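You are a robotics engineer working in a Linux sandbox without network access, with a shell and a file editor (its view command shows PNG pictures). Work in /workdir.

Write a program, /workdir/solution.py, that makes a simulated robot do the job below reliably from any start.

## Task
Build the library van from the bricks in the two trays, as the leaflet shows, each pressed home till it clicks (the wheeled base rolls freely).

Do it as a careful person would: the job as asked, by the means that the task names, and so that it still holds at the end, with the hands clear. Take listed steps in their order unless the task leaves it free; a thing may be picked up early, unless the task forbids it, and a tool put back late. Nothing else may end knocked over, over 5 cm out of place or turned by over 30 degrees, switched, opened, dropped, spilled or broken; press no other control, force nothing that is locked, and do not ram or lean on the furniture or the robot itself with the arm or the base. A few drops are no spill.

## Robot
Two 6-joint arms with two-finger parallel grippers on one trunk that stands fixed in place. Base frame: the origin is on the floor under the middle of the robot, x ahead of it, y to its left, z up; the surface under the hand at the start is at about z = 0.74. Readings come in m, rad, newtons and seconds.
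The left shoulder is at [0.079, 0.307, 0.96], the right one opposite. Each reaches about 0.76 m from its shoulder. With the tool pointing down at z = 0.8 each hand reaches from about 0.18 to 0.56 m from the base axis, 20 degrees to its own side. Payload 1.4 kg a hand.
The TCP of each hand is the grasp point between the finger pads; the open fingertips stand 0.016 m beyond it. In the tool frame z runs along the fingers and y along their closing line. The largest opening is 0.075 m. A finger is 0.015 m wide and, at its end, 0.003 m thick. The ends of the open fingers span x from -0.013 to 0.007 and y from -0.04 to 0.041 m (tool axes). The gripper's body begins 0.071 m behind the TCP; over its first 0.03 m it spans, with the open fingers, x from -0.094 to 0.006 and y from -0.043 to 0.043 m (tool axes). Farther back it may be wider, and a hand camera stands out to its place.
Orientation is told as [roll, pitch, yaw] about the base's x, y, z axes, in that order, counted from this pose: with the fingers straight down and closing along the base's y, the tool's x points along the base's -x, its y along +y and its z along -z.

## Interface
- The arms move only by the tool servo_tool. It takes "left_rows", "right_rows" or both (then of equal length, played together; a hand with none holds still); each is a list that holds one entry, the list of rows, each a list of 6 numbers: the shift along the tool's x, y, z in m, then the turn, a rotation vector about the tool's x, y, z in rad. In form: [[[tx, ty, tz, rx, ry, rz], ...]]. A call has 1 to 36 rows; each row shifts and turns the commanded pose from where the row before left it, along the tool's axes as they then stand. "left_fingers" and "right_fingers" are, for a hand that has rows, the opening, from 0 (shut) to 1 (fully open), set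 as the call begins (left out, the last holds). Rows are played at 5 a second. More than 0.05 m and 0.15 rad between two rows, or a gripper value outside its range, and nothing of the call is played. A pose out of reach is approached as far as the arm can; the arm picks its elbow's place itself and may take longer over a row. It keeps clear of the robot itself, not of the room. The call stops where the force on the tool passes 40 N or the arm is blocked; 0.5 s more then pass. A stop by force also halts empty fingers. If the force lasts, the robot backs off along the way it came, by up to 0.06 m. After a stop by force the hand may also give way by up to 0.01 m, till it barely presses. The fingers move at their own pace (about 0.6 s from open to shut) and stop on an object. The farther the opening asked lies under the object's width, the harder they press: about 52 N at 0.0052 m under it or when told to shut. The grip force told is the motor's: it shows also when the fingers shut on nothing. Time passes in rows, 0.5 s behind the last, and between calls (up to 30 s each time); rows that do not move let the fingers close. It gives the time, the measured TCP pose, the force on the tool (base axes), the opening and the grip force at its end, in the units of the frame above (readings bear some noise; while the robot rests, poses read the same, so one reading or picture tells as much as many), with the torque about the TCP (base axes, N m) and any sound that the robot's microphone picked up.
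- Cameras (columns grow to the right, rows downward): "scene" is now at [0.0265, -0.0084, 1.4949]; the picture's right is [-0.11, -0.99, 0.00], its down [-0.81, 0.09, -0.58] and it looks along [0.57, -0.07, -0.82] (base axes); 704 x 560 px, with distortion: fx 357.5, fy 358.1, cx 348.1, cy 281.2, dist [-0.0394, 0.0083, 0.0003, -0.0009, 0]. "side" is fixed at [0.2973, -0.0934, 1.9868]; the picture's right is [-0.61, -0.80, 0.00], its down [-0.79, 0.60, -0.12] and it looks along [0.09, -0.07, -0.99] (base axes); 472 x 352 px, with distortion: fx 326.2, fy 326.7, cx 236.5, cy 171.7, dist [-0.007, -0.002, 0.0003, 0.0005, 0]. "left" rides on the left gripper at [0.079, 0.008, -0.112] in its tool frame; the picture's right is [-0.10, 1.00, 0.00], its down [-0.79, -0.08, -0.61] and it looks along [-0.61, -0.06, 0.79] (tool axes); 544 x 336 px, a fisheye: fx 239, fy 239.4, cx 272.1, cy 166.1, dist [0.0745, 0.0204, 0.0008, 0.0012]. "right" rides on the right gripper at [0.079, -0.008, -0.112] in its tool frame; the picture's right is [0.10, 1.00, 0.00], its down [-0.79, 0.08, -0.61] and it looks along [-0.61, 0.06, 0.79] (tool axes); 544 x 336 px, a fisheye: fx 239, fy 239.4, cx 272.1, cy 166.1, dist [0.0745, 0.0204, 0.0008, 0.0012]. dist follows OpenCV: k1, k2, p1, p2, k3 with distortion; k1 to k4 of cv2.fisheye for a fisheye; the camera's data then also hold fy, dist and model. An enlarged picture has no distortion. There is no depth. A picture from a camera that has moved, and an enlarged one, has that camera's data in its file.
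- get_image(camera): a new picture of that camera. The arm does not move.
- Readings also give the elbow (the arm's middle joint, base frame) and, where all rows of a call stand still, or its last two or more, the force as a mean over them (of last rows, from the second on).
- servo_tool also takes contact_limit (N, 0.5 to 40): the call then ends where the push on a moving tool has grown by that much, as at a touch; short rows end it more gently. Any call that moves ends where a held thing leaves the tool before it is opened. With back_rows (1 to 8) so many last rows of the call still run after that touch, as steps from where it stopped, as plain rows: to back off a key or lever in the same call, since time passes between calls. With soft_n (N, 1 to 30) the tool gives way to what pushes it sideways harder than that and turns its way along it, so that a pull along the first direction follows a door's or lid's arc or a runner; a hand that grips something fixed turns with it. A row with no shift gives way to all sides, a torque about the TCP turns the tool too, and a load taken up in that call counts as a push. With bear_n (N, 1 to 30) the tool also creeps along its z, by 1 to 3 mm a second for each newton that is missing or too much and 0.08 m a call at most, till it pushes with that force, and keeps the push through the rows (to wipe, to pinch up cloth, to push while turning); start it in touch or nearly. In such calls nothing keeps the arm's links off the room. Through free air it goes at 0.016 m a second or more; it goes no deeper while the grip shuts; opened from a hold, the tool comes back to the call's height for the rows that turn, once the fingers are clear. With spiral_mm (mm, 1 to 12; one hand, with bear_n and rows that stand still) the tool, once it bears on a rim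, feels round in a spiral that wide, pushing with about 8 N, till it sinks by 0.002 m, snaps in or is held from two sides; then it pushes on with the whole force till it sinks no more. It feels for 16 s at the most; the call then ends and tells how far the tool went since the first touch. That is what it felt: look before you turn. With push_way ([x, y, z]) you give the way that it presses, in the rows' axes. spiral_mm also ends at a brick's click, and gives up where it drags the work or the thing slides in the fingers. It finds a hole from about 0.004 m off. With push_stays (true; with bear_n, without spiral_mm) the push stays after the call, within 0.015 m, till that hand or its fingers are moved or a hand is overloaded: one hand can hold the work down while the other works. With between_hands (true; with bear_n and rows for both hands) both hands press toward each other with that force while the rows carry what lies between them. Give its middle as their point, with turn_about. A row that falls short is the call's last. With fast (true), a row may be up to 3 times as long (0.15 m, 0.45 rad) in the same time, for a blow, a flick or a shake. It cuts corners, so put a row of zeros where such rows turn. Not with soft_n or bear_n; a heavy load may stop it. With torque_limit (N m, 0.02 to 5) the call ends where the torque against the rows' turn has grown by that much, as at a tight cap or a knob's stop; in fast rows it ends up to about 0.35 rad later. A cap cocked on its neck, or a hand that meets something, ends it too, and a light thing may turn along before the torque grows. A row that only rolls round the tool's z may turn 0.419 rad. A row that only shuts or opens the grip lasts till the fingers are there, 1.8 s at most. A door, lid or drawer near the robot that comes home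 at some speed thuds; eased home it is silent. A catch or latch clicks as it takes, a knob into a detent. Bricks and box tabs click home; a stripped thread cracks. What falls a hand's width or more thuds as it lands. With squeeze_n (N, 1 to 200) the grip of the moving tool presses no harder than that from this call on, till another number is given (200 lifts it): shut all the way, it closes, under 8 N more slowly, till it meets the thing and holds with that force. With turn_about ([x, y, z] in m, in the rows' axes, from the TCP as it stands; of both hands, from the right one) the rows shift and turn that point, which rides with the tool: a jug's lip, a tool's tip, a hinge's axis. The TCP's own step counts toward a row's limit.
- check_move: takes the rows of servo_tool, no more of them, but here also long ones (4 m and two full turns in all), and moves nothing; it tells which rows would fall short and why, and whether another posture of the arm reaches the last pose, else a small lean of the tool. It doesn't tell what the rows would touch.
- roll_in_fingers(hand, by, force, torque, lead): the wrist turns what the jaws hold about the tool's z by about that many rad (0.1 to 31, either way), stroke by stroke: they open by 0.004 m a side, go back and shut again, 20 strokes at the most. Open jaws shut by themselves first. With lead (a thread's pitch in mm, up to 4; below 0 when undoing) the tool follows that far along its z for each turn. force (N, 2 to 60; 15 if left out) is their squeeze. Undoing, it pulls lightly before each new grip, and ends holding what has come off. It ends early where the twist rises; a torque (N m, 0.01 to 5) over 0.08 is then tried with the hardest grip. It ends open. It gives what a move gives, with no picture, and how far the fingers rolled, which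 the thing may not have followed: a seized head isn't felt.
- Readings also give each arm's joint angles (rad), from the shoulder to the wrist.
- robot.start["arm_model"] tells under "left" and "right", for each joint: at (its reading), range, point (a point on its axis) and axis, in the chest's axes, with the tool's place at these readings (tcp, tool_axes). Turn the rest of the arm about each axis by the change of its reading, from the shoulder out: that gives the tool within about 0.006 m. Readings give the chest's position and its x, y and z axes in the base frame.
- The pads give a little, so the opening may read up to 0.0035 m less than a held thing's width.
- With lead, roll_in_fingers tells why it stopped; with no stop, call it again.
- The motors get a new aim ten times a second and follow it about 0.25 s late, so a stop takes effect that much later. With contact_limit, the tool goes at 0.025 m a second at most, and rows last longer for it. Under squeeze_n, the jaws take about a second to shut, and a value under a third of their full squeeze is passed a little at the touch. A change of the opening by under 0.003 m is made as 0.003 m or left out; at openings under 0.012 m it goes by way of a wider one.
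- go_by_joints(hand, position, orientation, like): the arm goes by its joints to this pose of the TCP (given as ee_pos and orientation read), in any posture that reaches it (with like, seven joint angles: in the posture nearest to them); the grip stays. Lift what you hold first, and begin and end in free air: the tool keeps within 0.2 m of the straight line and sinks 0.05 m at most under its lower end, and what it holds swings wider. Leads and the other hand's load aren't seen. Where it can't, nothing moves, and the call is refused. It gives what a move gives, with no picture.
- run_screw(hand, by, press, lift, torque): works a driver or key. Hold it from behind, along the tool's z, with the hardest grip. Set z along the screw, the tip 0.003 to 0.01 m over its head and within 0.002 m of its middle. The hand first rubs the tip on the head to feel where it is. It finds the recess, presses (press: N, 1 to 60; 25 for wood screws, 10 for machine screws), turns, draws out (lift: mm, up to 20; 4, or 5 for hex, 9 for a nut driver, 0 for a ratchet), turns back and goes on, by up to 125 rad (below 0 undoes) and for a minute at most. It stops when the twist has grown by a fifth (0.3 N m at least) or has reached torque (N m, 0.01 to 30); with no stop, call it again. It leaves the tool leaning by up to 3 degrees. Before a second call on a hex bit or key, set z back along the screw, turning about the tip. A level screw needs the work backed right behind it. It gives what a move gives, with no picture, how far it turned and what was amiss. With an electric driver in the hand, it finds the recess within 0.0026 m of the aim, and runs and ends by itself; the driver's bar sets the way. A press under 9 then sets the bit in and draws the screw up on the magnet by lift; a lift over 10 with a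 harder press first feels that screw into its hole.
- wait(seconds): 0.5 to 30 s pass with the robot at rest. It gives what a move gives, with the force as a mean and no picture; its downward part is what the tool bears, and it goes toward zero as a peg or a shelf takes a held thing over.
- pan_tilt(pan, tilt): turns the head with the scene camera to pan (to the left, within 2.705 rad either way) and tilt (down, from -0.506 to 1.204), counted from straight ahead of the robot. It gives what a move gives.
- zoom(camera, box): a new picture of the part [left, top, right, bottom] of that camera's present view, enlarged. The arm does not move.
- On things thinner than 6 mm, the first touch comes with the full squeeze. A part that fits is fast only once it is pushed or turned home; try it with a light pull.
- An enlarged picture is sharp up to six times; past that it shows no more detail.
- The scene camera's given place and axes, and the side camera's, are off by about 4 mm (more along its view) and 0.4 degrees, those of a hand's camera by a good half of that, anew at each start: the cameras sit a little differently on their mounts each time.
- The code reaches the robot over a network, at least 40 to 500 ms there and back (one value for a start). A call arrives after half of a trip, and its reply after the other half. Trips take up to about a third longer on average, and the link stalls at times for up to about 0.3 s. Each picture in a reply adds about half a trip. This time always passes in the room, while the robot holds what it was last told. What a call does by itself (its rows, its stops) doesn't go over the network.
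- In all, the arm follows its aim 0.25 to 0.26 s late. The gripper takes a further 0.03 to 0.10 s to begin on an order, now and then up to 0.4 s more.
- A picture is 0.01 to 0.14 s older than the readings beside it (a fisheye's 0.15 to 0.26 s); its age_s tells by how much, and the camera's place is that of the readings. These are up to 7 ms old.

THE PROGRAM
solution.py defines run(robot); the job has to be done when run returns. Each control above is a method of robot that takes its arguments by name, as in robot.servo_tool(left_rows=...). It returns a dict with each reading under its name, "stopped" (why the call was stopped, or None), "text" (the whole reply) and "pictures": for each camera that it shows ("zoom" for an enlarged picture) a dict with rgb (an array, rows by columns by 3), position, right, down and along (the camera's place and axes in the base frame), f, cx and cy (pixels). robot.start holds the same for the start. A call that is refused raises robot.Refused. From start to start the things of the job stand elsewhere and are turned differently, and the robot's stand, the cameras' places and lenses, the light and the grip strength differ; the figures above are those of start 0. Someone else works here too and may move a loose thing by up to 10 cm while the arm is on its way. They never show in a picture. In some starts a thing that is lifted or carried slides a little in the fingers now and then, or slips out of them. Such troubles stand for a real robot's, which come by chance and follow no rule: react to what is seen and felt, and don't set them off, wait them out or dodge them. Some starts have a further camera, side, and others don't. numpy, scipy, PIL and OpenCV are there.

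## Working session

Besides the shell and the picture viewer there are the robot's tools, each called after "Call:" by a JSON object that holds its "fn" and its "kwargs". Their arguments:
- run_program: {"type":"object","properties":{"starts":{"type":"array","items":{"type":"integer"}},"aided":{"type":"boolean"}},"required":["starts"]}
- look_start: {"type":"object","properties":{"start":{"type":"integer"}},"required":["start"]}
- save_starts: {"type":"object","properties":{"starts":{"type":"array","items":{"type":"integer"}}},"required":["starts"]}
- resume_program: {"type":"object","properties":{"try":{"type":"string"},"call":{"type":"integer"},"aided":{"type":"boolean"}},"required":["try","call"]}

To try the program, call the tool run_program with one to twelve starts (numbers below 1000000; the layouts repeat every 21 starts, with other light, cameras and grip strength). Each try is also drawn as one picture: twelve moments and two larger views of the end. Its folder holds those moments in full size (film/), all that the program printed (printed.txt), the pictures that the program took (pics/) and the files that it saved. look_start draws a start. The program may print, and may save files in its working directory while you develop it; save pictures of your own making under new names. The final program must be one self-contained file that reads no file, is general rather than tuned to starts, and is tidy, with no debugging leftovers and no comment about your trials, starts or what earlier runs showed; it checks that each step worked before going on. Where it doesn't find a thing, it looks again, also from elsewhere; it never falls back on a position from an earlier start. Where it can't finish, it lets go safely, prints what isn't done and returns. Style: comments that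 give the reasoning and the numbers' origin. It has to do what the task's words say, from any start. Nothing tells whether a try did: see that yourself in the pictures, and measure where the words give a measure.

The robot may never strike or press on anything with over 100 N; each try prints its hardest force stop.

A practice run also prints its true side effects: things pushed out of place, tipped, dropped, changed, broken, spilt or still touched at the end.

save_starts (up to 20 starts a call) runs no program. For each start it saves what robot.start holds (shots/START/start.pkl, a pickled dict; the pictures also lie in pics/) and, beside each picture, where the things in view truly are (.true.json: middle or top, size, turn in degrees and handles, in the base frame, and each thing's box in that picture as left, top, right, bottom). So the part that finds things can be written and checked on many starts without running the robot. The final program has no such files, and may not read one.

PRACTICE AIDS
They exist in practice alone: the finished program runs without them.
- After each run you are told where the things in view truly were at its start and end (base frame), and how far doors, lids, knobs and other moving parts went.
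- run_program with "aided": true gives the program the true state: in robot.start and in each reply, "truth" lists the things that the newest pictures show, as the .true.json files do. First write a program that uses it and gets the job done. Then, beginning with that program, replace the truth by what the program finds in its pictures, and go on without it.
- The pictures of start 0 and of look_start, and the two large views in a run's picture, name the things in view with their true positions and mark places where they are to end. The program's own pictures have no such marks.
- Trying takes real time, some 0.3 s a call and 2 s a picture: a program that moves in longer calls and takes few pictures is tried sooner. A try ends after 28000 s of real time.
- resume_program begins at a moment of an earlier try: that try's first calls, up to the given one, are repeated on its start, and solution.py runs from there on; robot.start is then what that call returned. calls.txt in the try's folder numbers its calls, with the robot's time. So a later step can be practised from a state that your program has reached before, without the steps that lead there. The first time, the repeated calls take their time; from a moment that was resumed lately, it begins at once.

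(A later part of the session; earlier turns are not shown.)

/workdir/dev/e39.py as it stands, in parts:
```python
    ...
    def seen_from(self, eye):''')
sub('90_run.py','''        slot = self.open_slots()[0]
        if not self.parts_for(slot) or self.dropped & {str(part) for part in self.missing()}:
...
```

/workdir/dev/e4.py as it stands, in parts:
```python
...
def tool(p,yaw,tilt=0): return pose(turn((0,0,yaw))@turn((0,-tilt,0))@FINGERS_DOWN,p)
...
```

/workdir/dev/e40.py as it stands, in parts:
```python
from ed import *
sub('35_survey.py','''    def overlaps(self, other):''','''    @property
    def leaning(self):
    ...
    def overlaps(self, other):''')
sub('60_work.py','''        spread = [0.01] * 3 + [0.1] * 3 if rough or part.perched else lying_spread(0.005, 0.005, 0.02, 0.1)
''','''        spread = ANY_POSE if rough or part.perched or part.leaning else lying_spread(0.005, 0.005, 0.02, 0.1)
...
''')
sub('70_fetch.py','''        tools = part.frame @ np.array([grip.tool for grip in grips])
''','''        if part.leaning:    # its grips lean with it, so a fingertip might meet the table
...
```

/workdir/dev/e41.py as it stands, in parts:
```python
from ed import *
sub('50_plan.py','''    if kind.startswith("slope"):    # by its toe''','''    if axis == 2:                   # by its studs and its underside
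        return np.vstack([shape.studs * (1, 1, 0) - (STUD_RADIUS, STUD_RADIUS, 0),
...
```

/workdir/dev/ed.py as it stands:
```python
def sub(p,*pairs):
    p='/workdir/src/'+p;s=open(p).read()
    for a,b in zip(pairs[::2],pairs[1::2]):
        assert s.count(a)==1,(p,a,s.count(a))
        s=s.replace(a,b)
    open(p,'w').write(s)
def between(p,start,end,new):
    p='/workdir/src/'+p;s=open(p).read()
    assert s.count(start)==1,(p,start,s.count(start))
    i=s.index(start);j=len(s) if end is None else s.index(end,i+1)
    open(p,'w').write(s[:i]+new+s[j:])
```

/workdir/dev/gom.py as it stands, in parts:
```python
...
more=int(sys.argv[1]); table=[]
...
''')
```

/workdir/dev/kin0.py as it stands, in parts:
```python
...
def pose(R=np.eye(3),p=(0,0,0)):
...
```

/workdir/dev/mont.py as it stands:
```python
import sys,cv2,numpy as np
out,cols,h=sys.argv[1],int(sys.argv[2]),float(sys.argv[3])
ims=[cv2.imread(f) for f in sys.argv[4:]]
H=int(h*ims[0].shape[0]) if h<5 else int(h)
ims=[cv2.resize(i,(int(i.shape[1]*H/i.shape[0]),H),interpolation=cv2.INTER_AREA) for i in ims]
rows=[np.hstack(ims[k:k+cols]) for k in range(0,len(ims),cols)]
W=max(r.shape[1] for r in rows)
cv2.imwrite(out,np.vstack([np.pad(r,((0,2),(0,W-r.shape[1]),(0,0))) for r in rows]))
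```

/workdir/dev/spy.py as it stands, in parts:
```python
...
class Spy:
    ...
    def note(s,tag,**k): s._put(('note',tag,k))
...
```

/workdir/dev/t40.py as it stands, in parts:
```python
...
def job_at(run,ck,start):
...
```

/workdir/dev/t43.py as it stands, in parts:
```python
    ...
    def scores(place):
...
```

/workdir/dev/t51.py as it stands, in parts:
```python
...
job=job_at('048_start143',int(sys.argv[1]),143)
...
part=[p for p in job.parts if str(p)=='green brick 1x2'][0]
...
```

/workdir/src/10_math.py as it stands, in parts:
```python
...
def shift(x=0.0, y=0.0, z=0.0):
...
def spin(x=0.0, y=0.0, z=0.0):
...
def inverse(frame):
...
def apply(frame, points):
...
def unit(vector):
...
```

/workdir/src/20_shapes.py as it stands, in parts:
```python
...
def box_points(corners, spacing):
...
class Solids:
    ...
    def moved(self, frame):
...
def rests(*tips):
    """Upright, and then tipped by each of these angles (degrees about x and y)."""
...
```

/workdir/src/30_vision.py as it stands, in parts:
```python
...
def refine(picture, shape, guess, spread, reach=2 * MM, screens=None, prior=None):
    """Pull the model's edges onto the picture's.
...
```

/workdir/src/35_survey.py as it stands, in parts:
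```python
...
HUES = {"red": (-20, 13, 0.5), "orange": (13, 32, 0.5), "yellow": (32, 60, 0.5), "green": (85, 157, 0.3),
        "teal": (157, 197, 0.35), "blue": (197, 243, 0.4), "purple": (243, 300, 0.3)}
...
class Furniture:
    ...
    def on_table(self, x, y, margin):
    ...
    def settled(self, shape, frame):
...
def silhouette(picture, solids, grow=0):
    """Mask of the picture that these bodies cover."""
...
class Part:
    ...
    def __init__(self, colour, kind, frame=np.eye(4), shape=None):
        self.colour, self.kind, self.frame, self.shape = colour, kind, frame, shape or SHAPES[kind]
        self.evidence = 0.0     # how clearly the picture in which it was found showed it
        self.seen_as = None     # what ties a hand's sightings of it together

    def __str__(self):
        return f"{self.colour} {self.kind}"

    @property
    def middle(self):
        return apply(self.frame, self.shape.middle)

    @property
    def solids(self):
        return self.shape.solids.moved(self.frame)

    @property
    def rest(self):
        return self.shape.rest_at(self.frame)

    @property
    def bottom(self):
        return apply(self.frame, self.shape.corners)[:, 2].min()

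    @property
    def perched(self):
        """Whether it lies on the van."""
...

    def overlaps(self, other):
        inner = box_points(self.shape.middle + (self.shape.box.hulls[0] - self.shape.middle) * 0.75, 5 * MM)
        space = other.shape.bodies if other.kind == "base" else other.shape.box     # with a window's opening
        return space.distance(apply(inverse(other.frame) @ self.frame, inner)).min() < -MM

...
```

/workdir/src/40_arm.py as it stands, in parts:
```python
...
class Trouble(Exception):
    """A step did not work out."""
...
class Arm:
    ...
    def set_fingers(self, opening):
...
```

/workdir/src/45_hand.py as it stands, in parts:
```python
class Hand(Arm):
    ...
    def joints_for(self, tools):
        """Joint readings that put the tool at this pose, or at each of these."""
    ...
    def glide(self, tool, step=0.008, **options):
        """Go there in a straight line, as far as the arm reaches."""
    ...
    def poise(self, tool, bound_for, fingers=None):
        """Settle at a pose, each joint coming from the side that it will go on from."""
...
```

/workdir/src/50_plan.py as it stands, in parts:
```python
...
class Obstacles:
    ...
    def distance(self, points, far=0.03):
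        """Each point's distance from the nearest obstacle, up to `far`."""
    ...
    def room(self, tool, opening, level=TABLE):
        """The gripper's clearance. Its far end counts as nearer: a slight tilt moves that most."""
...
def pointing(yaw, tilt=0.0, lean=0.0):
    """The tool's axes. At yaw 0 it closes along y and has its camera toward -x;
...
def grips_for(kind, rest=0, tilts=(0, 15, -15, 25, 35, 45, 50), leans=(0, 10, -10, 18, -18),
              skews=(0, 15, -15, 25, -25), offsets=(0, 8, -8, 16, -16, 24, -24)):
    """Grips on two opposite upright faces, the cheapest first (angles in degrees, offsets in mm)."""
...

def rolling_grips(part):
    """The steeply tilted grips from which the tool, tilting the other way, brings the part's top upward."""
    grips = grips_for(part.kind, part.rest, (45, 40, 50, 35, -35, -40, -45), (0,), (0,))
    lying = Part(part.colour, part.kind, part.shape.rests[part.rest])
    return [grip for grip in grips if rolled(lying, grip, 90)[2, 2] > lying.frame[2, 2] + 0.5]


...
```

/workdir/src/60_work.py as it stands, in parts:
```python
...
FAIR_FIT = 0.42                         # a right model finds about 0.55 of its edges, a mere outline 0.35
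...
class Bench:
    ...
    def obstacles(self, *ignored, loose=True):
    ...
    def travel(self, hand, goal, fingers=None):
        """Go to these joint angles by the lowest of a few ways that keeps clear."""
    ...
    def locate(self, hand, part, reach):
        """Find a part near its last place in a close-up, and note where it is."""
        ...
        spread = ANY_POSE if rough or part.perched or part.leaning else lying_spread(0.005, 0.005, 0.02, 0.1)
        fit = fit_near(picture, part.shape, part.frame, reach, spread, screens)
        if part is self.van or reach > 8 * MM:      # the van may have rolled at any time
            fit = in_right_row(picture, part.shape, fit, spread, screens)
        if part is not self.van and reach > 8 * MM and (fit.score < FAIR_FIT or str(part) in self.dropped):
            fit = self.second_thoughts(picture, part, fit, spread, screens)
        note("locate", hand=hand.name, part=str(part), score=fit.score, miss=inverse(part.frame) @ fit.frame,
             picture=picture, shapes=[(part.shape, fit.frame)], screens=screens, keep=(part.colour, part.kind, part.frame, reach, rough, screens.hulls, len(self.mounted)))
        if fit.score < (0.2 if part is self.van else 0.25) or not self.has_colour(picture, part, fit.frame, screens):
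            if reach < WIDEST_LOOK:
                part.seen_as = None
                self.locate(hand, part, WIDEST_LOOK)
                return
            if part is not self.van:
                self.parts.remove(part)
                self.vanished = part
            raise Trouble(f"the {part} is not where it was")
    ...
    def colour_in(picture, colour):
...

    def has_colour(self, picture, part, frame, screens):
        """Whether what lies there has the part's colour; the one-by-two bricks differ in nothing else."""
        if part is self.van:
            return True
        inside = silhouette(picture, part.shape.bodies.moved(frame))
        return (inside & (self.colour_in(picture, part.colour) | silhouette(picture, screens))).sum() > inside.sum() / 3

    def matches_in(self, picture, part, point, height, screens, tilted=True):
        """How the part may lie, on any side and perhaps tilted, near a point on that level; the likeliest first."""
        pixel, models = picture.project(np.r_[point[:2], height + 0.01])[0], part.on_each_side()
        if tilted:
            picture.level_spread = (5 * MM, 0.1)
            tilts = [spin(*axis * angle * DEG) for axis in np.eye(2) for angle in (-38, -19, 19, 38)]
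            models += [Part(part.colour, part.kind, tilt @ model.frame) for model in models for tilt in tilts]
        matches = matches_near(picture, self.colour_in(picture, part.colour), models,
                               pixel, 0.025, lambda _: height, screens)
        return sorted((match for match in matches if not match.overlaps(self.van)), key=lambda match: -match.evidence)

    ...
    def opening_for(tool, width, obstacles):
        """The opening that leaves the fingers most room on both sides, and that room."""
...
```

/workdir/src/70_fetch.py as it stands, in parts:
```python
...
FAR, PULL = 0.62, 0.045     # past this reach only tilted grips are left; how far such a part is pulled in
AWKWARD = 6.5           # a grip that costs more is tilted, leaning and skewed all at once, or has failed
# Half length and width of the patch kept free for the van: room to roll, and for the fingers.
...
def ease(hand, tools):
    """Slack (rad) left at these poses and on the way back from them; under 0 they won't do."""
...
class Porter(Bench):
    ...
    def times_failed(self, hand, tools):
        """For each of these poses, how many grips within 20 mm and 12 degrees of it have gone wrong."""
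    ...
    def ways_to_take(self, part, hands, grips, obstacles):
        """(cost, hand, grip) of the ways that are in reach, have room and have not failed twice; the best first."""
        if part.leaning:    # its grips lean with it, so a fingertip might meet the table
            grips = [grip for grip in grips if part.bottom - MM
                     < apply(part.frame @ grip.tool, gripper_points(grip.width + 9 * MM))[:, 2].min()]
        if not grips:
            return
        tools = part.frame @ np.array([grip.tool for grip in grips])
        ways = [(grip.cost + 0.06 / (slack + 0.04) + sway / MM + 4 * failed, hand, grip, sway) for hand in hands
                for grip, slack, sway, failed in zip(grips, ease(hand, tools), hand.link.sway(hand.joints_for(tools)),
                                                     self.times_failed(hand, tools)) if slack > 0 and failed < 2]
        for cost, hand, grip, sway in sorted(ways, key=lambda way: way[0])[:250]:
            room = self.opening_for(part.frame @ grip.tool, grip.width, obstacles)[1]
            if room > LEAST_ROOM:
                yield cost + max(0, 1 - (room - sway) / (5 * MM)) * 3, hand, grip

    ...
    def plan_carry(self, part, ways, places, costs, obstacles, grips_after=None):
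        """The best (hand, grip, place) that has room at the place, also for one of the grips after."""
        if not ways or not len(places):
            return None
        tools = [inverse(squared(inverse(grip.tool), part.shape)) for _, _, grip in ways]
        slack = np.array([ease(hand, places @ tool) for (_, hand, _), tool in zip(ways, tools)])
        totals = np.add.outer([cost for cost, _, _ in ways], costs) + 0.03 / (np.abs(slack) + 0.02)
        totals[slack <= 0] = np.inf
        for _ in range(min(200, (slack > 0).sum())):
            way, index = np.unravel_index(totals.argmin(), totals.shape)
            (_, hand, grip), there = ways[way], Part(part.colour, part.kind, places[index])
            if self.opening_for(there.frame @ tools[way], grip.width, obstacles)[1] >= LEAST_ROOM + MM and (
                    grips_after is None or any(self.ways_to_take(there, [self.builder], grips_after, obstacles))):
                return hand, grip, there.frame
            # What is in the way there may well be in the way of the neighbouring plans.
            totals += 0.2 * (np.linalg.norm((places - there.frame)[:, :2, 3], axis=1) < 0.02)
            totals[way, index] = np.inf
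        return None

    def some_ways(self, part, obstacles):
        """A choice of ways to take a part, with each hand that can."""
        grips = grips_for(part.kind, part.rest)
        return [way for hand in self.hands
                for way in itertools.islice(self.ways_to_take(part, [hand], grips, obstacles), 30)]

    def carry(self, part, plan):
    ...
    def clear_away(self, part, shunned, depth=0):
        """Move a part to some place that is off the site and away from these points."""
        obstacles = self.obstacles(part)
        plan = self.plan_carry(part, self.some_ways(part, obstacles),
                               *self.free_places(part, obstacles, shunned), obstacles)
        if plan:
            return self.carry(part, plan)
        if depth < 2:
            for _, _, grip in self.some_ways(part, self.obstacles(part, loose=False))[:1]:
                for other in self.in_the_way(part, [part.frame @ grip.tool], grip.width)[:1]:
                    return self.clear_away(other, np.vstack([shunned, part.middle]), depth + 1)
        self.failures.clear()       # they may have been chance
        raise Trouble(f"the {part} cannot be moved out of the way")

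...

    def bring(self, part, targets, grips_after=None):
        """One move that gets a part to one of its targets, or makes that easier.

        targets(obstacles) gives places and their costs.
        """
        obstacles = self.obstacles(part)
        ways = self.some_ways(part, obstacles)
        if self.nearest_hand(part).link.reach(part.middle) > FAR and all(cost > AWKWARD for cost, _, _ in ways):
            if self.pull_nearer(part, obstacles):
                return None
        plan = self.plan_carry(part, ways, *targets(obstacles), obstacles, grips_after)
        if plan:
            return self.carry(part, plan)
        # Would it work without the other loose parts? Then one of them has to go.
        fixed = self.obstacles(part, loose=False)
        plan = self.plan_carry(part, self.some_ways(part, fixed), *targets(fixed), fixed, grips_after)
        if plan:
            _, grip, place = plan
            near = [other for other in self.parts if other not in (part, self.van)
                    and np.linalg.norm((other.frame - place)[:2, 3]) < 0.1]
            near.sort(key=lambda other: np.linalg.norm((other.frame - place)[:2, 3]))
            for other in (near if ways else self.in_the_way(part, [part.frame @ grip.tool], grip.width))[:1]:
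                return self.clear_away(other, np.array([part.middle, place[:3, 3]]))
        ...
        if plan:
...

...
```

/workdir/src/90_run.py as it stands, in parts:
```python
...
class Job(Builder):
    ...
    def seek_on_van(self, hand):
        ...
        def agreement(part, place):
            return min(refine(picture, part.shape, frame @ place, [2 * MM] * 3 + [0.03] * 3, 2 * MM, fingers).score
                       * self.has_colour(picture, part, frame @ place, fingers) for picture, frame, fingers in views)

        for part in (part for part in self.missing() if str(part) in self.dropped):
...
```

```bash
cd /workdir/dev && cat >> t51.py <<'E'
h=job.hands[1]; print(h.link.limits.T)
for g in [g for g in G if abs(g.tool[2,1])>0.999 and g.cost<3.7][:30]:
    t=part.frame@g.tool; print(round(g.cost,2),t[:3,2],t[:3,0],apply(t,(0,0,FINGERTIP)),h.joints_for(t)[2:],ease(h,t[None]),round(job.opening_for(t,g.width,obs)[1]*1e3,1), g in ok)
E
python t51.py 836 | tail -32 | cut -c1-170
```

```text
[[-2.583 -1.536  0.29  -1.536  0.035 -2.059]
 [ 1.26   2.059  2.61   1.536  3.107  2.059]]
2.0 [ 0.474  0.029 -0.88 ] [-0.875 -0.091 -0.475] [ 0.292 -0.272  0.75 ] [ 2.847 -0.308  1.576  0.013] [-0.297] 0.8 True
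2.0 [ 0.474  0.029 -0.88 ] [0.875 0.091 0.475] [ 0.294 -0.272  0.751] [ 3.181 -1.     1.568 -3.129] [-1.129] 0.8 True
2.5 [ 0.685  0.052 -0.727] [-0.723 -0.081 -0.687] [ 0.293 -0.272  0.751] [ 3.106 -0.947  1.579  0.009] [-0.574] 2.0 True
2.5 [ 0.232  0.004 -0.973] [-0.968 -0.096 -0.231] [ 0.291 -0.272  0.749] [2.571 0.099 1.572 0.017] [-0.021] 1.2 True
2.5 [ 0.232  0.004 -0.973] [0.968 0.096 0.231] [ 0.293 -0.272  0.75 ] [ 2.94  -0.14   1.565 -3.123] [-1.124] 0.9 True
2.5 [ 0.685  0.052 -0.727] [0.723 0.081 0.687] [ 0.295 -0.272  0.751] [ 3.186 -2.59   1.567  3.144] [-1.144] 1.6 True
2.53 [ 0.474  0.029 -0.88 ] [-0.875 -0.091 -0.475] [ 0.299 -0.271  0.754] [ 2.815 -0.275  1.575  0.013] [-0.265] 0.9 True
2.53 [ 0.474  0.029 -0.88 ] [-0.875 -0.091 -0.475] [ 0.285 -0.273  0.746] [ 2.878 -0.343  1.576  0.013] [-0.328] 5.6 True
2.53 [ 0.474  0.029 -0.88 ] [0.875 0.091 0.475] [ 0.287 -0.273  0.747] [ 3.207 -1.135  1.568 -3.128] [-1.129] 7.0 True
2.53 [ 0.474  0.029 -0.88 ] [0.875 0.091 0.475] [ 0.301 -0.271  0.754] [ 3.154 -0.889  1.568 -3.129] [-1.13] 0.8 True
2.83 [ 0.8    0.065 -0.597] [-0.593 -0.071 -0.802] [ 0.294 -0.272  0.751] [ 3.228 -1.879  1.58   0.004] [-0.776] -6.6 False
2.83 [ 0.06  -0.012 -0.998] [0.994 0.095 0.059] [ 0.292 -0.272  0.75 ] [ 2.76   0.178  1.563 -3.121] [-1.121] 1.5 True
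3.03 [ 0.685  0.052 -0.727] [-0.723 -0.081 -0.687] [ 0.3   -0.271  0.754] [ 3.076 -0.879  1.579  0.008] [-0.544] 0.8 True
3.03 [ 0.685  0.052 -0.727] [-0.723 -0.081 -0.687] [ 0.286 -0.273  0.747] [ 3.135 -1.025  1.579  0.009] [-0.602] 7.0 True
3.03 [ 0.232  0.004 -0.973] [-0.968 -0.096 -0.231] [ 0.298 -0.272  0.753] [2.538 0.128 1.572 0.016] [0.01] 0.6 True
3.03 [ 0.232  0.004 -0.973] [-0.968 -0.096 -0.231] [ 0.284 -0.273  0.746] [2.604 0.07  1.572 0.017] [-0.054] 3.5 True
3.03 [ 0.232  0.004 -0.973] [0.968 0.096 0.231] [ 0.286 -0.273  0.746] [ 2.971 -0.182  1.565 -3.123] [-1.124] 7.0 True
3.03 [ 0.232  0.004 -0.973] [0.968 0.096 0.231] [ 0.3   -0.271  0.754] [ 2.909 -0.102  1.565 -3.124] [-1.124] 1.1 True
3.03 [ 0.685  0.052 -0.727] [0.723 0.081 0.687] [ 0.288 -0.273  0.747] [ 3.174 -2.706  1.567  3.144] [-1.23] 1.6 True
3.03 [ 0.685  0.052 -0.727] [0.723 0.081 0.687] [ 0.302 -0.271  0.755] [ 3.194 -2.455  1.567  3.144] [-1.237] 0.3 True
3.17 [ 0.891  0.076 -0.448] [-0.445 -0.058 -0.894] [ 0.295 -0.272  0.751] [ 3.188 -2.916  1.581 -0.001] [-1.44] -33.1 False
3.17 [-0.113 -0.029 -0.993] [ 0.989  0.091 -0.116] [ 0.291 -0.272  0.749] [ 2.576  0.437  1.56  -3.119] [-1.12] 1.8 True
3.37 [ 0.8    0.065 -0.597] [-0.593 -0.071 -0.802] [ 0.301 -0.271  0.755] [ 3.208 -1.704  1.58   0.004] [-0.756] -2.8 True
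3.37 [ 0.8    0.065 -0.597] [-0.593 -0.071 -0.802] [ 0.287 -0.273  0.747] [ 3.245 -2.082  1.581  0.005] [-0.77] -10.4 False
3.37 [ 0.06  -0.012 -0.998] [0.994 0.095 0.059] [ 0.285 -0.273  0.746] [ 2.792  0.146  1.563 -3.121] [-1.121] 7.0 True
3.37 [ 0.06  -0.012 -0.998] [0.994 0.095 0.059] [ 0.299 -0.271  0.753] [ 2.728  0.209  1.563 -3.121] [-1.122] 0.4 True
3.5 [ 0.954  0.085 -0.286] [-0.283 -0.044 -0.958] [ 0.296 -0.272  0.753] [ 3.04   3.125  1.579 -0.006] [-1.649] -57.7 False
3.5 [-0.283 -0.044 -0.958] [ 0.954  0.085 -0.286] [ 0.29  -0.272  0.749] [ 2.391  0.673  1.558 -3.118] [-1.118] 2.1 True
3.67 [ 0.975  0.089 -0.202] [-0.199 -0.037 -0.979] [ 0.296 -0.272  0.753] [ 2.955  3.051  1.576 -0.009] [-1.575] -69.3 False
3.67 [-0.365 -0.051 -0.929] [ 0.926  0.081 -0.369] [ 0.289 -0.272  0.749] [ 2.298  0.784  1.556 -3.117] [-1.118] 2.0 True
```

```bash
cd /workdir/dev && cat > e42.py <<'E'
from ed import *
sub('70_fetch.py','''        grips = grips_for(part.kind, part.rest)
        return [way''','''        grips = grips_for(part.kind, part.rest)
        if part.leaning:    # an upright tool is then steeply tilted against the part
            grips = grips + grips_for(part.kind, part.rest, (-25, -35, -45))
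        return [way''')
E
python e42.py; python t51.py 836 | sed -n 12p; cd ..; python dev/gom.py 1 043_start143:609
```

```text
3
[(1349.6, '043_start143', 609)]
```

Call:
{"fn": "resume_program", "kwargs": {"try": "043_start143", "call": 609}}

```text
start 143: the program ran to its end; ended at 3087 s after 578 calls; force stops 0; side effects: none; picture: runs/049_start143/film.png
truly, at the start (base frame, m): black wheeled base middle [0.456, 0.005, 0.758], turned -3.0 degrees; teal two-by-four brick middle [0.503, -0.228, 0.758], turned 6.0 degrees; teal two-by-four brick middle [0.581, -0.481, 0.752], turned -29.0 degrees; teal two-by-four brick middle [0.424, 0.101, 0.752], turned -8.0 degrees; teal two-by-four sloped brick middle [0.343, -0.093, 0.752], turned 106.0 degrees; red one-by-two brick middle [0.452, 0.208, 0.758], turned -121.0 degrees; yellow one-by-two brick middle [0.284, 0.349, 0.752], turned -91.0 degrees; blue one-by-two brick middle [0.343, 0.36, 0.758], turned 78.0 degrees; green one-by-two brick middle [0.263, -0.306, 0.752], turned -52.0 degrees; purple one-by-two brick middle [0.517, -0.118, 0.752], turned 53.0 degrees; orange one-by-two brick middle [0.283, 0.247, 0.752], turned -56.0 degrees; white one-by-two window frame middle [0.456, -0.519, 0.761], turned 107.0 degrees; white one-by-two window frame middle [0.566, -0.293, 0.767], turned 4.0 degrees; white one-by-four window frame middle [0.275, -0.221, 0.761], turned 159.0 degrees; white one-by-four window frame middle [0.323, 0.091, 0.761], turned -72.0 degrees; teal two-by-four building plate middle [0.569, 0.391, 0.751], turned -53.0 degrees
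truly, at the end (base frame, m): black wheeled base middle [0.342, 0.058, 0.758], turned 50.0 degrees; teal two-by-four brick middle [0.334, 0.024, 0.784], turned -130.0 degrees; teal two-by-four brick middle [0.353, 0.071, 0.784], turned 140.0 degrees; teal two-by-four brick middle [0.31, 0.044, 0.784], turned 50.0 degrees; teal two-by-four sloped brick middle [0.373, 0.095, 0.784], turned 50.0 degrees; red one-by-two brick middle [0.317, 0.028, 0.803], turned -39.0 degrees; yellow one-by-two brick middle [0.327, 0.04, 0.803], turned -39.0 degrees; blue one-by-two brick middle [0.337, 0.052, 0.803], turned 141.0 degrees; green one-by-two brick middle [0.298, -0.276, 0.755], turned 6.0 degrees; purple one-by-two brick middle [0.517, -0.118, 0.752], turned 53.0 degrees; orange one-by-two brick middle [0.283, 0.247, 0.752], turned -56.0 degrees; white one-by-two window frame middle [0.456, -0.519, 0.761], turned 107.0 degrees; white one-by-two window frame middle [0.566, -0.293, 0.767], turned 4.0 degrees; white one-by-four window frame middle [0.379, 0.38, 0.767], turned 60.0 degrees; white one-by-four window frame middle [0.421, 0.294, 0.767], turned 71.0 degrees; teal two-by-four building plate middle [0.569, 0.391, 0.751], turned -53.0 degrees
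Starting the step anew: the green brick 1x2 lies otherwise than was thought.
Starting the step anew: the green brick 1x2 is not where it was.
Starting the step anew: the green brick 1x2 lies otherwise than was thought.
Starting the step anew: the green brick 1x2 has to be taken in another way.
Starting the step anew: the fingers have met something on their way to the green brick 1x2.
Starting the step anew: the green brick 1x2 lies otherwise than was thought.
Starting the step anew: the green brick 1x2 is not where it was.
Starting the step anew: the green brick 1x2 lies otherwise than was thought.
Starting the step anew: the green brick 1x2 has to be taken in another way.
Starting the step anew: no hand can take the green brick 1x2.
Starting the step anew: the green brick 1x2 lies otherwise than was thought.
Starting the step anew: the green brick 1x2 has to be taken in another way.
Starting the step anew: the fingers have met something on their way to the green brick 1x2.
Starting the step anew: the green brick 1x2 lies otherwise than was thought.
Starting the step anew: the green brick 1x2 is not where it was.
Starting the step anew: the green brick 1x2 lies otherwise than was thought.
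Starting the step anew: the green brick 1x2 has to be taken in another way.
Starting the step anew: the green brick 1x2 is not where it was.
Starting the step anew: the green brick 1x2 lies otherwise than was thought.
Starting the step anew: the green brick 1x2 is not where it was.
Starting the step anew: the green brick 1x2 lies otherwise than was thought.
Starting the step anew: no hand can take the green brick 1x2.
Not done: the green brick 1x2 at (-2.5, 0) is not mounted.
Not done: the purple brick 1x2 at (-1.5, 0) is not mounted.
Not done: the orange brick 1x2 at (-0.5, 0) is not mounted.
Not done: the white window 1x2 at (1, 1.5) is not mounted.
Not done: the white window 1x2 at (1, -1.5) is not mounted.
Not done: the white window 1x4 at (2.5, 0) is not mounted.
Not done: the white window 1x4 at (-3.5, 0) is not mounted.
Not done: the teal plate 2x4 at (-2, 1) is not mounted.
Not done: the teal plate 2x4 at (-2, -1) is not mounted.
Not done: the white plate 3x4 at (1.5, 0) is not mounted.
Not done: the yellow slope 2x2 at (-1, 0) is not mounted.
Not done: the orange round 1x1 at (1.5, -0.5) is not mounted.
Not done: the yellow slope 2x2 at (-3, 0) is not mounted.
```

```bash
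cd /workdir && grep "green\|above\|at grip" runs/049_start143/notes.txt | grep -v "SEARCH\|SEEK\|SURVEY" | sed 's/green brick 1x2/G/; s/hand=//; s/part=//' | cut -c1-120 | head -48
```

```text
621 PICK right G cost=1.17 reach=0.232
623 locate right G score=0.546 miss=[2.0 -6.6 -4.1 16.8 -2.6 -150.3]
623 TROUBLE what=the G lies otherwise than was thought
623 PICK right G cost=5.51 reach=0.233
625 locate right G score=0.738 miss=[3.0 -5.6 1.8 1.1 -0.2 1.3]
626 locate right G score=0.732 miss=[2.9 -5.8 1.8 1.0 -0.2 0.7]
626 TROUBLE what=the G is not where it was
715 PICK right G cost=1.17 reach=0.237
718 locate right G score=0.615 miss=[-4.3 4.5 -1.0 -0.7 -0.2 28.7]
718 TROUBLE what=the G lies otherwise than was thought
722   above miss=[-0.7 0.3 -26.0 -0.1 0.0 0.3] room=5.7
723   at grip miss=[0.2 0.9 0.4 -0.2 0.0 0.3] force=[-1.1 -0.9 0.8]
732 PICK right G cost=6.94 reach=0.233
734 locate right G score=0.728 miss=[2.0 -4.2 0.4 -0.2 0.2 -0.8]
734 TROUBLE what=the G has to be taken in another way
734 PICK right G cost=4.4 reach=0.236
736 locate right G score=0.657 miss=[0.9 0.4 0.7 0.1 -0.2 0.3]
738 locate right G score=0.588 miss=[-0.2 1.2 -0.2 0.1 0.2 -0.3]
738   above miss=[-0.1 0.0 -25.1 0.1 0.0 0.3] room=5.82
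739   at grip miss=[3.0 0.5 -8.0 -0.4 0.5 -1.1] force=[-6.2 2.2 11.6]
739 TROUBLE what=the fingers have met something on their way to the G
751 PICK right G cost=1.17 reach=0.233
753 locate right G score=0.585 miss=[-1.7 -6.0 19.8 -172.1 43.6 -16.7]
753 TROUBLE what=the G lies otherwise than was thought
753 PICK right G cost=5.51 reach=0.233
755 locate right G score=0.713 miss=[1.7 -4.5 -2.1 1.4 -0.2 1.4]
756 locate right G score=0.739 miss=[1.6 -4.8 -2.1 1.3 -0.2 1.0]
756 TROUBLE what=the G is not where it was
845 PICK right G cost=1.17 reach=0.237
847 locate right G score=0.58 miss=[-5.0 5.9 0.5 -1.2 -0.5 28.1]
847 TROUBLE what=the G lies otherwise than was thought
847 PICK right G cost=3.37 reach=0.231
849 locate right G score=0.733 miss=[3.0 -6.8 1.4 0.1 -0.3 1.6]
849 TROUBLE what=the G has to be taken in another way
849 TROUBLE what=no hand can take the G
861 PICK right G cost=1.17 reach=0.233
863 locate right G score=0.629 miss=[-1.7 -6.5 20.7 -170.9 43.3 -16.5]
863 TROUBLE what=the G lies otherwise than was thought
863 PICK right G cost=6.94 reach=0.233
865 locate right G score=0.738 miss=[2.1 -5.1 -1.0 -0.1 0.5 -0.4]
865 TROUBLE what=the G has to be taken in another way
865 PICK right G cost=4.4 reach=0.237
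867 locate right G score=0.694 miss=[-0.7 -0.1 0.1 -1.7 -0.3 -0.8]
869 locate right G score=0.672 miss=[-0.3 1.4 -1.8 2.4 0.3 1.2]
869   above miss=[0.6 0.1 -26.2 -0.3 2.8 -0.1] room=5.16
870   at grip miss=[2.3 0.4 -8.6 -0.7 3.3 -1.6] force=[-5 6.3 14.1]
870 TROUBLE what=the fingers have met something on their way to the G
882 PICK right G cost=1.17 reach=0.233
```

```bash
cd /workdir && python dev/mont.py /tmp/m.png 4 360 runs/049_start143/fits/{0625,0626,0736,0738}.jpg; python - <<'E'
import cv2,numpy as np
im=cv2.imread('/workdir/runs/049_start143/fits/0625.jpg')[:,:,::-1].astype(np.float32)
h=cv2.cvtColor(im/np.float32(np.percentile(im,80)),cv2.COLOR_RGB2HSV)
print(h[220:340:30,220:340:30].round(2).reshape(-1,3).tolist())
E
```

```text
[[120.0, 0.1599999964237213, 1.1299999952316284], [121.76000213623047, 0.15000000596046448, 1.1799999475479126], [118.0, 0.12999999523162842, 1.2200000286102295], [115.37999725341797, 0.10999999940395355, 1.25], [124.86000061035156, 0.17000000178813934, 1.1299999952316284], [120.0, 0.12999999523162842, 1.1799999475479126], [118.0, 0.12999999523162842, 1.2100000381469727], [117.77999877929688, 0.10999999940395355, 1.2599999904632568], [124.86000061035156, 0.1599999964237213, 1.149999976158142], [123.63999938964844, 0.14000000059604645, 1.1699999570846558], [118.0, 0.12999999523162842, 1.2200000286102295], [118.0, 0.11999999731779099, 1.2400000095367432], [121.58000183105469, 0.17000000178813934, 1.149999976158142], [123.43000030517578, 0.15000000596046448, 1.149999976158142], [120.0, 0.12999999523162842, 1.190000057220459], [118.0, 0.12999999523162842, 1.2200000286102295]]
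```

View /tmp/m.png

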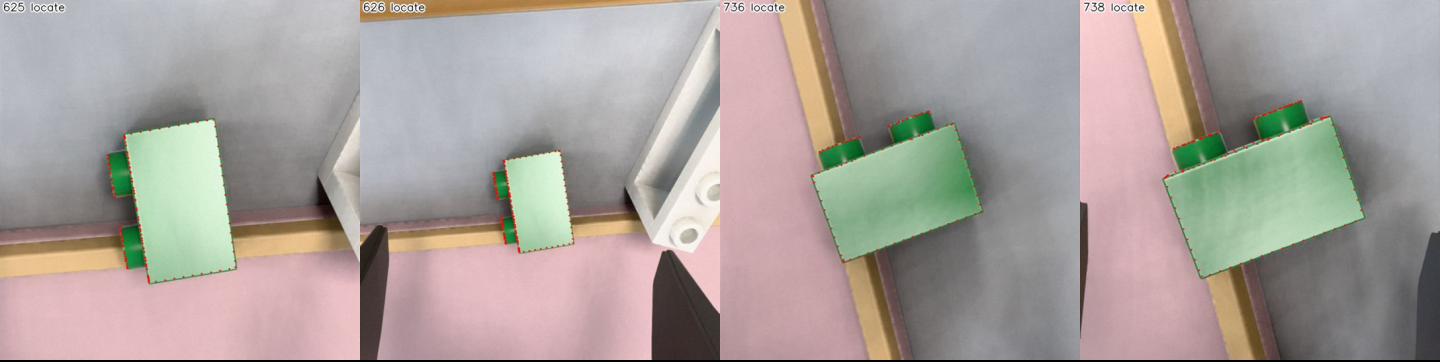

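```bash
cd /workdir/dev && cat > e43.py <<'E'
from ed import *
between('35_survey.py','''    @property
    def leaning(self):''','''    def overlaps''','''    @property
    def up(self):
        """The normal of its uppermost side."""
        return self.frame[:3, :3] @ self.shape.rests[self.rest][2, :3]

    @property
    def leaning(self):
        """Whether it leans on something, such as a tray's rim."""
        return self.up[2] < math.cos(8 * DEG)

''')
between('70_fetch.py','''        if part.leaning:    # its grips lean with it''','''        for cost, hand, grip, sway in sorted''','''        tools = part.frame @ np.array([grip.tool for grip in grips])
        costs = np.array([grip.cost for grip in grips]) + (lean_costs(part, grips) if part.leaning else 0)
        ways = [(cost + 0.06 / (slack + 0.04) + sway / MM + 4 * failed, hand, grip, sway) for hand in hands
                for grip, cost, slack, sway, failed in zip(grips, costs, ease(hand, tools),
                                                           hand.link.sway(hand.joints_for(tools)),
                                                           self.times_failed(hand, tools))
                if slack > 0 and failed < 2 and cost < np.inf]
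''')
sub('50_plan.py','''def rolling_grips(part):''','''def lean_costs(part, grips):
    """A leaning part's grips lean with it, so a fingertip may meet the table, or the prop under the raised side."""
    tips = np.array([apply(part.frame @ grip.tool, [(x, side * (grip.width / 2 + 7 * MM), FINGERTIP)
                                                    for x in (-FINGER[0, 2], FINGER_FRONT) for side in (-1, 1)])
                     for grip in grips])
    uphill = ((part.middle - tips) @ unit(part.up * (1, 1, 0))).max(1)
    return np.where(tips[..., 2].min(1) > part.bottom - MM, np.maximum(uphill, 0) / (3 * MM), np.inf)


def rolling_grips(part):''')
between('60_work.py','''    def has_colour(self''','''    def matches_in''','''    def has_colour(self, picture, part, fit, screens):
        """Whether what lies there has the part's colour; the one-by-two bricks differ in nothing else.

        Glare can whiten a whole face, so where the shape fits well it is enough that no other colour shows more.
        """
        if part is self.van:
            return True
        inside, hidden = silhouette(picture, part.shape.bodies.moved(fit.frame)), silhouette(picture, screens)

        def shown(colour):
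            return (inside & ~hidden & self.colour_in(picture, colour)).sum()

        return (shown(part.colour) + (inside & hidden).sum() > inside.sum() / 3
                or fit.score > FAIR_FIT and part.colour == max(HUES, key=shown))

''')
sub('60_work.py','self.has_colour(picture, part, fit.frame, screens)','self.has_colour(picture, part, fit, screens)')
sub('90_run.py','''            return min(refine(picture, part.shape, frame @ place, [2 * MM] * 3 + [0.03] * 3, 2 * MM, fingers).score
                       * self.has_colour(picture, part, frame @ place, fingers) for picture, frame, fingers in views)
''','''            scores = []
            for picture, frame, fingers in views:
                fit = refine(picture, part.shape, frame @ place, [2 * MM] * 3 + [0.03] * 3, 2 * MM, fingers)
                scores.append(fit.score * self.has_colour(picture, part, fit, fingers))
            return min(scores)
''')
E
python e43.py; grep -n "has_colour" ../src/*.py | cut -c1-120; python t51.py 836 | sed -n 12p; cd ..; python dev/gom.py 1 043_start143:609
```

```text
../src/60_work.py:109:        if fit.score < (0.2 if part is self.van else 0.25) or not self.has_colour(picture, part, f
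../src/60_work.py:151:    def has_colour(self, picture, part, fit, screens):
../src/90_run.py:98:                scores.append(fit.score * self.has_colour(picture, part, fit, fingers))
3
[(1349.6, '043_start143', 609)]
```

Call:
{"fn": "resume_program", "kwargs": {"try": "043_start143", "call": 609}}

```text
start 143: the program ran to its end; ended at 1983 s after 245 calls; force stops 0; side effects: none; picture: runs/050_start143/film.png
truly, at the start (base frame, m): black wheeled base middle [0.456, 0.005, 0.758], turned -3.0 degrees; teal two-by-four brick middle [0.503, -0.228, 0.758], turned 6.0 degrees; teal two-by-four brick middle [0.581, -0.481, 0.752], turned -29.0 degrees; teal two-by-four brick middle [0.424, 0.101, 0.752], turned -8.0 degrees; teal two-by-four sloped brick middle [0.343, -0.093, 0.752], turned 106.0 degrees; red one-by-two brick middle [0.452, 0.208, 0.758], turned -121.0 degrees; yellow one-by-two brick middle [0.284, 0.349, 0.752], turned -91.0 degrees; blue one-by-two brick middle [0.343, 0.36, 0.758], turned 78.0 degrees; green one-by-two brick middle [0.263, -0.306, 0.752], turned -52.0 degrees; purple one-by-two brick middle [0.517, -0.118, 0.752], turned 53.0 degrees; orange one-by-two brick middle [0.283, 0.247, 0.752], turned -56.0 degrees; white one-by-two window frame middle [0.456, -0.519, 0.761], turned 107.0 degrees; white one-by-two window frame middle [0.566, -0.293, 0.767], turned 4.0 degrees; white one-by-four window frame middle [0.275, -0.221, 0.761], turned 159.0 degrees; white one-by-four window frame middle [0.323, 0.091, 0.761], turned -72.0 degrees; teal two-by-four building plate middle [0.569, 0.391, 0.751], turned -53.0 degrees
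truly, at the end (base frame, m): black wheeled base middle [0.342, 0.058, 0.758], turned 50.0 degrees; teal two-by-four brick middle [0.334, 0.024, 0.784], turned -130.0 degrees; teal two-by-four brick middle [0.353, 0.071, 0.784], turned 140.0 degrees; teal two-by-four brick middle [0.31, 0.044, 0.784], turned 50.0 degrees; teal two-by-four sloped brick middle [0.373, 0.095, 0.784], turned 50.0 degrees; red one-by-two brick middle [0.317, 0.028, 0.803], turned -39.0 degrees; yellow one-by-two brick middle [0.327, 0.04, 0.803], turned -39.0 degrees; blue one-by-two brick middle [0.337, 0.052, 0.803], turned 141.0 degrees; green one-by-two brick middle [0.298, -0.276, 0.755], turned 6.0 degrees; purple one-by-two brick middle [0.517, -0.118, 0.752], turned 53.0 degrees; orange one-by-two brick middle [0.283, 0.247, 0.752], turned -56.0 degrees; white one-by-two window frame middle [0.456, -0.519, 0.761], turned 107.0 degrees; white one-by-two window frame middle [0.566, -0.293, 0.767], turned 4.0 degrees; white one-by-four window frame middle [0.31, -0.094, 0.761], turned 30.0 degrees; white one-by-four window frame middle [0.421, 0.294, 0.767], turned 71.0 degrees; teal two-by-four building plate middle [0.569, 0.391, 0.751], turned -53.0 degrees
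ting the step anew: the green brick 1x2 has to be taken in another way.
Starting the step anew: no hand can take the green brick 1x2.
Starting the step anew: the green brick 1x2 lies otherwise than was thought.
Starting the step anew: the green brick 1x2 has to be taken in another way.
Starting the step anew: no hand can take the green brick 1x2.
Starting the step anew: the green brick 1x2 is not where it was.
Starting the step anew: the green brick 1x2 lies otherwise than was thought.
Starting the step anew: the green brick 1x2 has to be taken in another way.
Starting the step anew: the fingers have met something on their way to the green brick 1x2.
Starting the step anew: the green brick 1x2 lies otherwise than was thought.
Starting the step anew: the green brick 1x2 has to be taken in another way.
Starting the step anew: no hand can take the green brick 1x2.
Starting the step anew: the green brick 1x2 lies otherwise than was thought.
Starting the step anew: the green brick 1x2 has to be taken in another way.
Starting the step anew: no hand can take the green brick 1x2.
Starting the step anew: the green brick 1x2 lies otherwise than was thought.
Starting the step anew: the green brick 1x2 has to be taken in another way.
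Starting the step anew: no hand can take the green brick 1x2.
Starting the step anew: the green brick 1x2 lies otherwise than was thought.
Starting the step anew: the green brick 1x2 has to be taken in another way.
Starting the step anew: no hand can take the green brick 1x2.
Starting the step anew: the green brick 1x2 lies otherwise than was thought.
Starting the step anew: the green brick 1x2 has to be taken in another way.
Starting the step anew: no hand can take the green brick 1x2.
Not done: the green brick 1x2 at (-2.5, 0) is not mounted.
Not done: the purple brick 1x2 at (-1.5, 0) is not mounted.
Not done: the orange brick 1x2 at (-0.5, 0) is not mounted.
Not done: the white window 1x2 at (1, 1.5) is not mounted.
Not done: the white window 1x2 at (1, -1.5) is not mounted.
Not done: the white window 1x4 at (2.5, 0) is not mounted.
Not done: the white window 1x4 at (-3.5, 0) is not mounted.
Not done: the teal plate 2x4 at (-2, 1) is not mounted.
Not done: the teal plate 2x4 at (-2, -1) is not mounted.
Not done: the white plate 3x4 at (1.5, 0) is not mounted.
Not done: the yellow slope 2x2 at (-1, 0) is not mounted.
Not done: the orange round 1x1 at (1.5, -0.5) is not mounted.
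Not done: the yellow slope 2x2 at (-3, 0) is not mounted.
```

```bash
cd /workdir/dev && cat > e44.py <<'E'
from ed import *
sub('70_fetch.py','''    def bring(self, part''','''    def nudge(self, part, obstacles):
        """Push a cramped or leaning part out into the open with shut fingers; False if that can't be done."""
        corners = apply(part.frame, part.shape.corners)
        level = corners * (1, 1, 0) + (0, 0, TABLE + TRAY_FLOOR)
        cramped, pushes = obstacles.distance(level).min(), []
        for heading, yaw, tilt in itertools.product(range(0, 360, 30), range(0, 360, 90), (0, 20, -20, 35, -35)):
            way = spin(z=heading * DEG)[:3, 0]
            spare = [obstacles.distance(level + share * NUDGE * way).min() for share in (0.3, 0.6, 1)]
            if min(spare) < cramped + 2 * MM or not self.furniture.on_table(*(part.middle + NUDGE * way)[:2], 0.035):
                continue
            run_up = ((part.middle - corners) @ way).max() + 0.016
            for height in np.arange(part.bottom + 4 * MM, corners[:, 2].max() - 3 * MM, 3 * MM):
                tool = pose(pointing((heading + yaw) * DEG, tilt * DEG), (*part.middle[:2], height))
                tools = np.array([shift(*way * (gone - run_up)) @ tool @ shift(z=-FINGERTIP)
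                                  for gone in np.linspace(0, NUDGE + 0.011, 4)])
                hand = max(self.hands, key=lambda hand: ease(hand, tools).min())
                if ease(hand, tools).min() > 0 and min(obstacles.room(tool, 0) for tool in tools) > 4 * MM:
                    pushes.append((spare[-1] / MM - abs(tilt) / 10, hand, tools[[0, -1]]))
                    break
        if not pushes or cramped > 8 * MM or part.perched:
            return False
        _, hand, tools = max(pushes, key=lambda push: push[0])
        note("NUDGE", hand=hand.name, part=str(part), start=tools[0], end=tools[1])
        middle = part.middle
        self.travel(hand, hand.joints_for(shift(z=0.015) @ tools[0] @ shift(z=-FIRST_LOOK)), FULL_OPENING)
        self.locate(hand, part, 0.015)
        start, end = shift(*part.middle - middle) @ tools
        hand.poise(start @ shift(z=-LAST_LOOK), start, 0)
        hand.glide(start, step=0.005, free=False)
        note("  behind", miss=inverse(start) @ hand.tool, force=hand.force)
        hand.glide(end, step=0.004, free=False)
        note("  pushed", miss=inverse(end) @ hand.tool, force=hand.force)
        hand.glide(hand.tool @ shift(z=-FIRST_LOOK))
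        hand.set_fingers(FULL_OPENING)
        pushed = shift(*NUDGE * unit((end - start)[:3, 3])) @ part.frame
        part.frame, part.seen_as = self.furniture.settled(part.shape, pushed), None
        self.locate(hand, part, 0.03)
        return True

    def bring(self, part''',
'''                return None
        plan = self.plan_carry(part, ways, *targets''','''                return None
        if part.leaning and all(cost > AWKWARD for cost, _, _ in ways) and self.nudge(part, obstacles):
            return None
        plan = self.plan_carry(part, ways, *targets''',
'''        self.failures.clear()
        raise Trouble(f"no hand''','''        if self.nudge(part, obstacles):
            return None
        self.failures.clear()
        raise Trouble(f"no hand''',
'''        self.failures.clear()       # they''','''        if self.nudge(part, obstacles):
            return None
        self.failures.clear()       # they''',
'''AWKWARD = 6.5 ''','''NUDGE = 0.025           # takes a part off a rim and leaves room for a finger
AWKWARD = 6.5 ''')
E
python e44.py; cat > t52.py <<'E'
from t40 import *
import time,os
os.chdir('/tmp')
job=job_at('048_start143',836,143)
part=[p for p in job.parts if str(p)=='green brick 1x2'][0]
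obs=job.obstacles(part); print([round(w[0],1) for w in job.some_ways(part,obs)])
t=time.time()
try: print(job.nudge(part,obs))
except AttributeError as e: print(e)
print(time.time()-t); os.system('tail -2 notes.txt')
E
python t52.py
```

```text
0 SITE hand=right site=[370.0 -190.0 740.0 0.0 0.0 109.5] reach=0.329
0 SITE hand=left site=[360.0 80.0 740.0 0.0 0.0 53.7] reach=0.372
[np.float64(8.9), np.float64(14.9), np.float64(16.0)]
False
0.01485133171081543
```

```bash
cd /workdir/dev && cat >> t52.py <<'E'
print(job.furniture.front,part.middle)
corners = apply(part.frame, part.shape.corners);level = corners * (1, 1, 0) + (0, 0, TABLE + TRAY_FLOOR)
for h in range(0,360,30):
    way = spin(z=h * DEG)[:3, 0]
    print(h,[round(1e3*obs.distance(level + s * NUDGE * way).min(),1).item() for s in (0,0.3, 0.6, 1)])
E
python t52.py | tail -13
```

```text
0.2400000000000001 [ 0.291 -0.272  0.754]
0 [-2.7, -2.7, -2.7, -2.3]
30 [-2.7, -2.3, -1.7, -2.8]
60 [-2.7, -2.7, -2.7, -1.2]
90 [-2.7, -2.7, -2.7, -2.7]
120 [-2.7, -2.6, -0.7, 4.3]
150 [-2.7, -1.7, 4.8, 13.5]
180 [-2.7, -0.7, 6.8, 16.8]
210 [-2.7, -1.7, 4.8, 13.5]
240 [-2.7, -2.6, -0.7, 4.3]
270 [-2.7, -2.7, -2.7, -2.7]
300 [-2.7, -2.7, -2.7, -1.2]
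330 [-2.7, -2.3, -1.7, -2.8]
```

```bash
cd /workdir/dev && cat > e45.py <<'E'
from ed import *
sub('70_fetch.py','''        corners = apply(part.frame, part.shape.corners)
        level = corners * (1, 1, 0) + (0, 0, TABLE + TRAY_FLOOR)
        cramped, pushes = obstacles.distance(level).min(), []
''','''        points = apply(part.frame, box_points(part.shape.box.hulls[0], 5 * MM))
        outline, pushes = points * (1, 1, 0) + (0, 0, TABLE + TRAY_FLOOR), []
        if part.perched or part is self.van or obstacles.distance(outline).min() > 8 * MM:
            return False
''','''            spare = [obstacles.distance(level + share * NUDGE * way).min() for share in (0.3, 0.6, 1)]
            if min(spare) < cramped + 2 * MM or not self.furniture.on_table(*(part.middle + NUDGE * way)[:2], 0.035):
''','''            halfway, spare = (obstacles.distance(outline + share * NUDGE * way).min() for share in (0.6, 1))
            if halfway < 0 or spare < 8 * MM or not self.furniture.on_table(*(part.middle + NUDGE * way)[:2], 0.025):
''','(part.middle - corners) @ way','(part.middle - points) @ way','corners[:, 2].max() - 3 * MM','points[:, 2].max() - 5 * MM',
'spare[-1] / MM','spare / MM','if not pushes or cramped > 8 * MM or part.perched:','if not pushes:')
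E
python e45.py; python t52.py | head -5; cd ..;  python dev/gom.py 1 043_start143:609
```

```text
0 NUDGE hand=right part=green brick 1x2 start=[325.6 -272.2 774.5 127.3 127.3 0.0] end=[289.6 -272.2 774.5 127.3 127.3 0.0]
0 travel hand=right route=1 room=26
[np.float64(8.9), np.float64(14.9), np.float64(16.0)]
'R' object has no attribute 'Refused'
1.1120212078094482
[(1349.6, '043_start143', 609)]
```

Call:
{"fn": "resume_program", "kwargs": {"try": "043_start143", "call": 609}}

```text
start 143: the program ran to its end; ended at 1520 s after 86 calls; force stops 0; side effects: none; picture: runs/051_start143/film.png
truly, at the start (base frame, m): black wheeled base middle [0.456, 0.005, 0.758], turned -3.0 degrees; teal two-by-four brick middle [0.503, -0.228, 0.758], turned 6.0 degrees; teal two-by-four brick middle [0.581, -0.481, 0.752], turned -29.0 degrees; teal two-by-four brick middle [0.424, 0.101, 0.752], turned -8.0 degrees; teal two-by-four sloped brick middle [0.343, -0.093, 0.752], turned 106.0 degrees; red one-by-two brick middle [0.452, 0.208, 0.758], turned -121.0 degrees; yellow one-by-two brick middle [0.284, 0.349, 0.752], turned -91.0 degrees; blue one-by-two brick middle [0.343, 0.36, 0.758], turned 78.0 degrees; green one-by-two brick middle [0.263, -0.306, 0.752], turned -52.0 degrees; purple one-by-two brick middle [0.517, -0.118, 0.752], turned 53.0 degrees; orange one-by-two brick middle [0.283, 0.247, 0.752], turned -56.0 degrees; white one-by-two window frame middle [0.456, -0.519, 0.761], turned 107.0 degrees; white one-by-two window frame middle [0.566, -0.293, 0.767], turned 4.0 degrees; white one-by-four window frame middle [0.275, -0.221, 0.761], turned 159.0 degrees; white one-by-four window frame middle [0.323, 0.091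, 0.761], turned -72.0 degrees; teal two-by-four building plate middle [0.569, 0.391, 0.751], turned -53.0 degrees
truly, at the end (base frame, m): black wheeled base middle [0.342, 0.058, 0.758], turned 50.0 degrees; teal two-by-four brick middle [0.334, 0.023, 0.784], turned -130.0 degrees; teal two-by-four brick middle [0.352, 0.071, 0.784], turned 140.0 degrees; teal two-by-four brick middle [0.309, 0.044, 0.784], turned 50.0 degrees; teal two-by-four sloped brick middle [0.373, 0.095, 0.784], turned 50.0 degrees; red one-by-two brick middle [0.317, 0.028, 0.803], turned -40.0 degrees; yellow one-by-two brick middle [0.327, 0.04, 0.803], turned -39.0 degrees; blue one-by-two brick middle [0.337, 0.052, 0.803], turned 140.0 degrees; green one-by-two brick middle [0.317, 0.028, 0.822], turned -40.0 degrees; purple one-by-two brick middle [0.517, -0.118, 0.752], turned 53.0 degrees; orange one-by-two brick middle [0.283, 0.247, 0.752], turned -56.0 degrees; white one-by-two window frame middle [0.456, -0.519, 0.761], turned 107.0 degrees; white one-by-two window frame middle [0.566, -0.293, 0.767], turned 4.0 degrees; white one-by-four window frame middle [0.275, -0.221, 0.761], turned 159.0 degrees; white one-by-four window frame middle [0.421, 0.294, 0.767], turned 71.0 degrees; teal two-by-four building plate middle [0.569, 0.391, 0.751], turned -53.0 degrees
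Starting the step anew: the green brick 1x2 lies otherwise than was thought.
```

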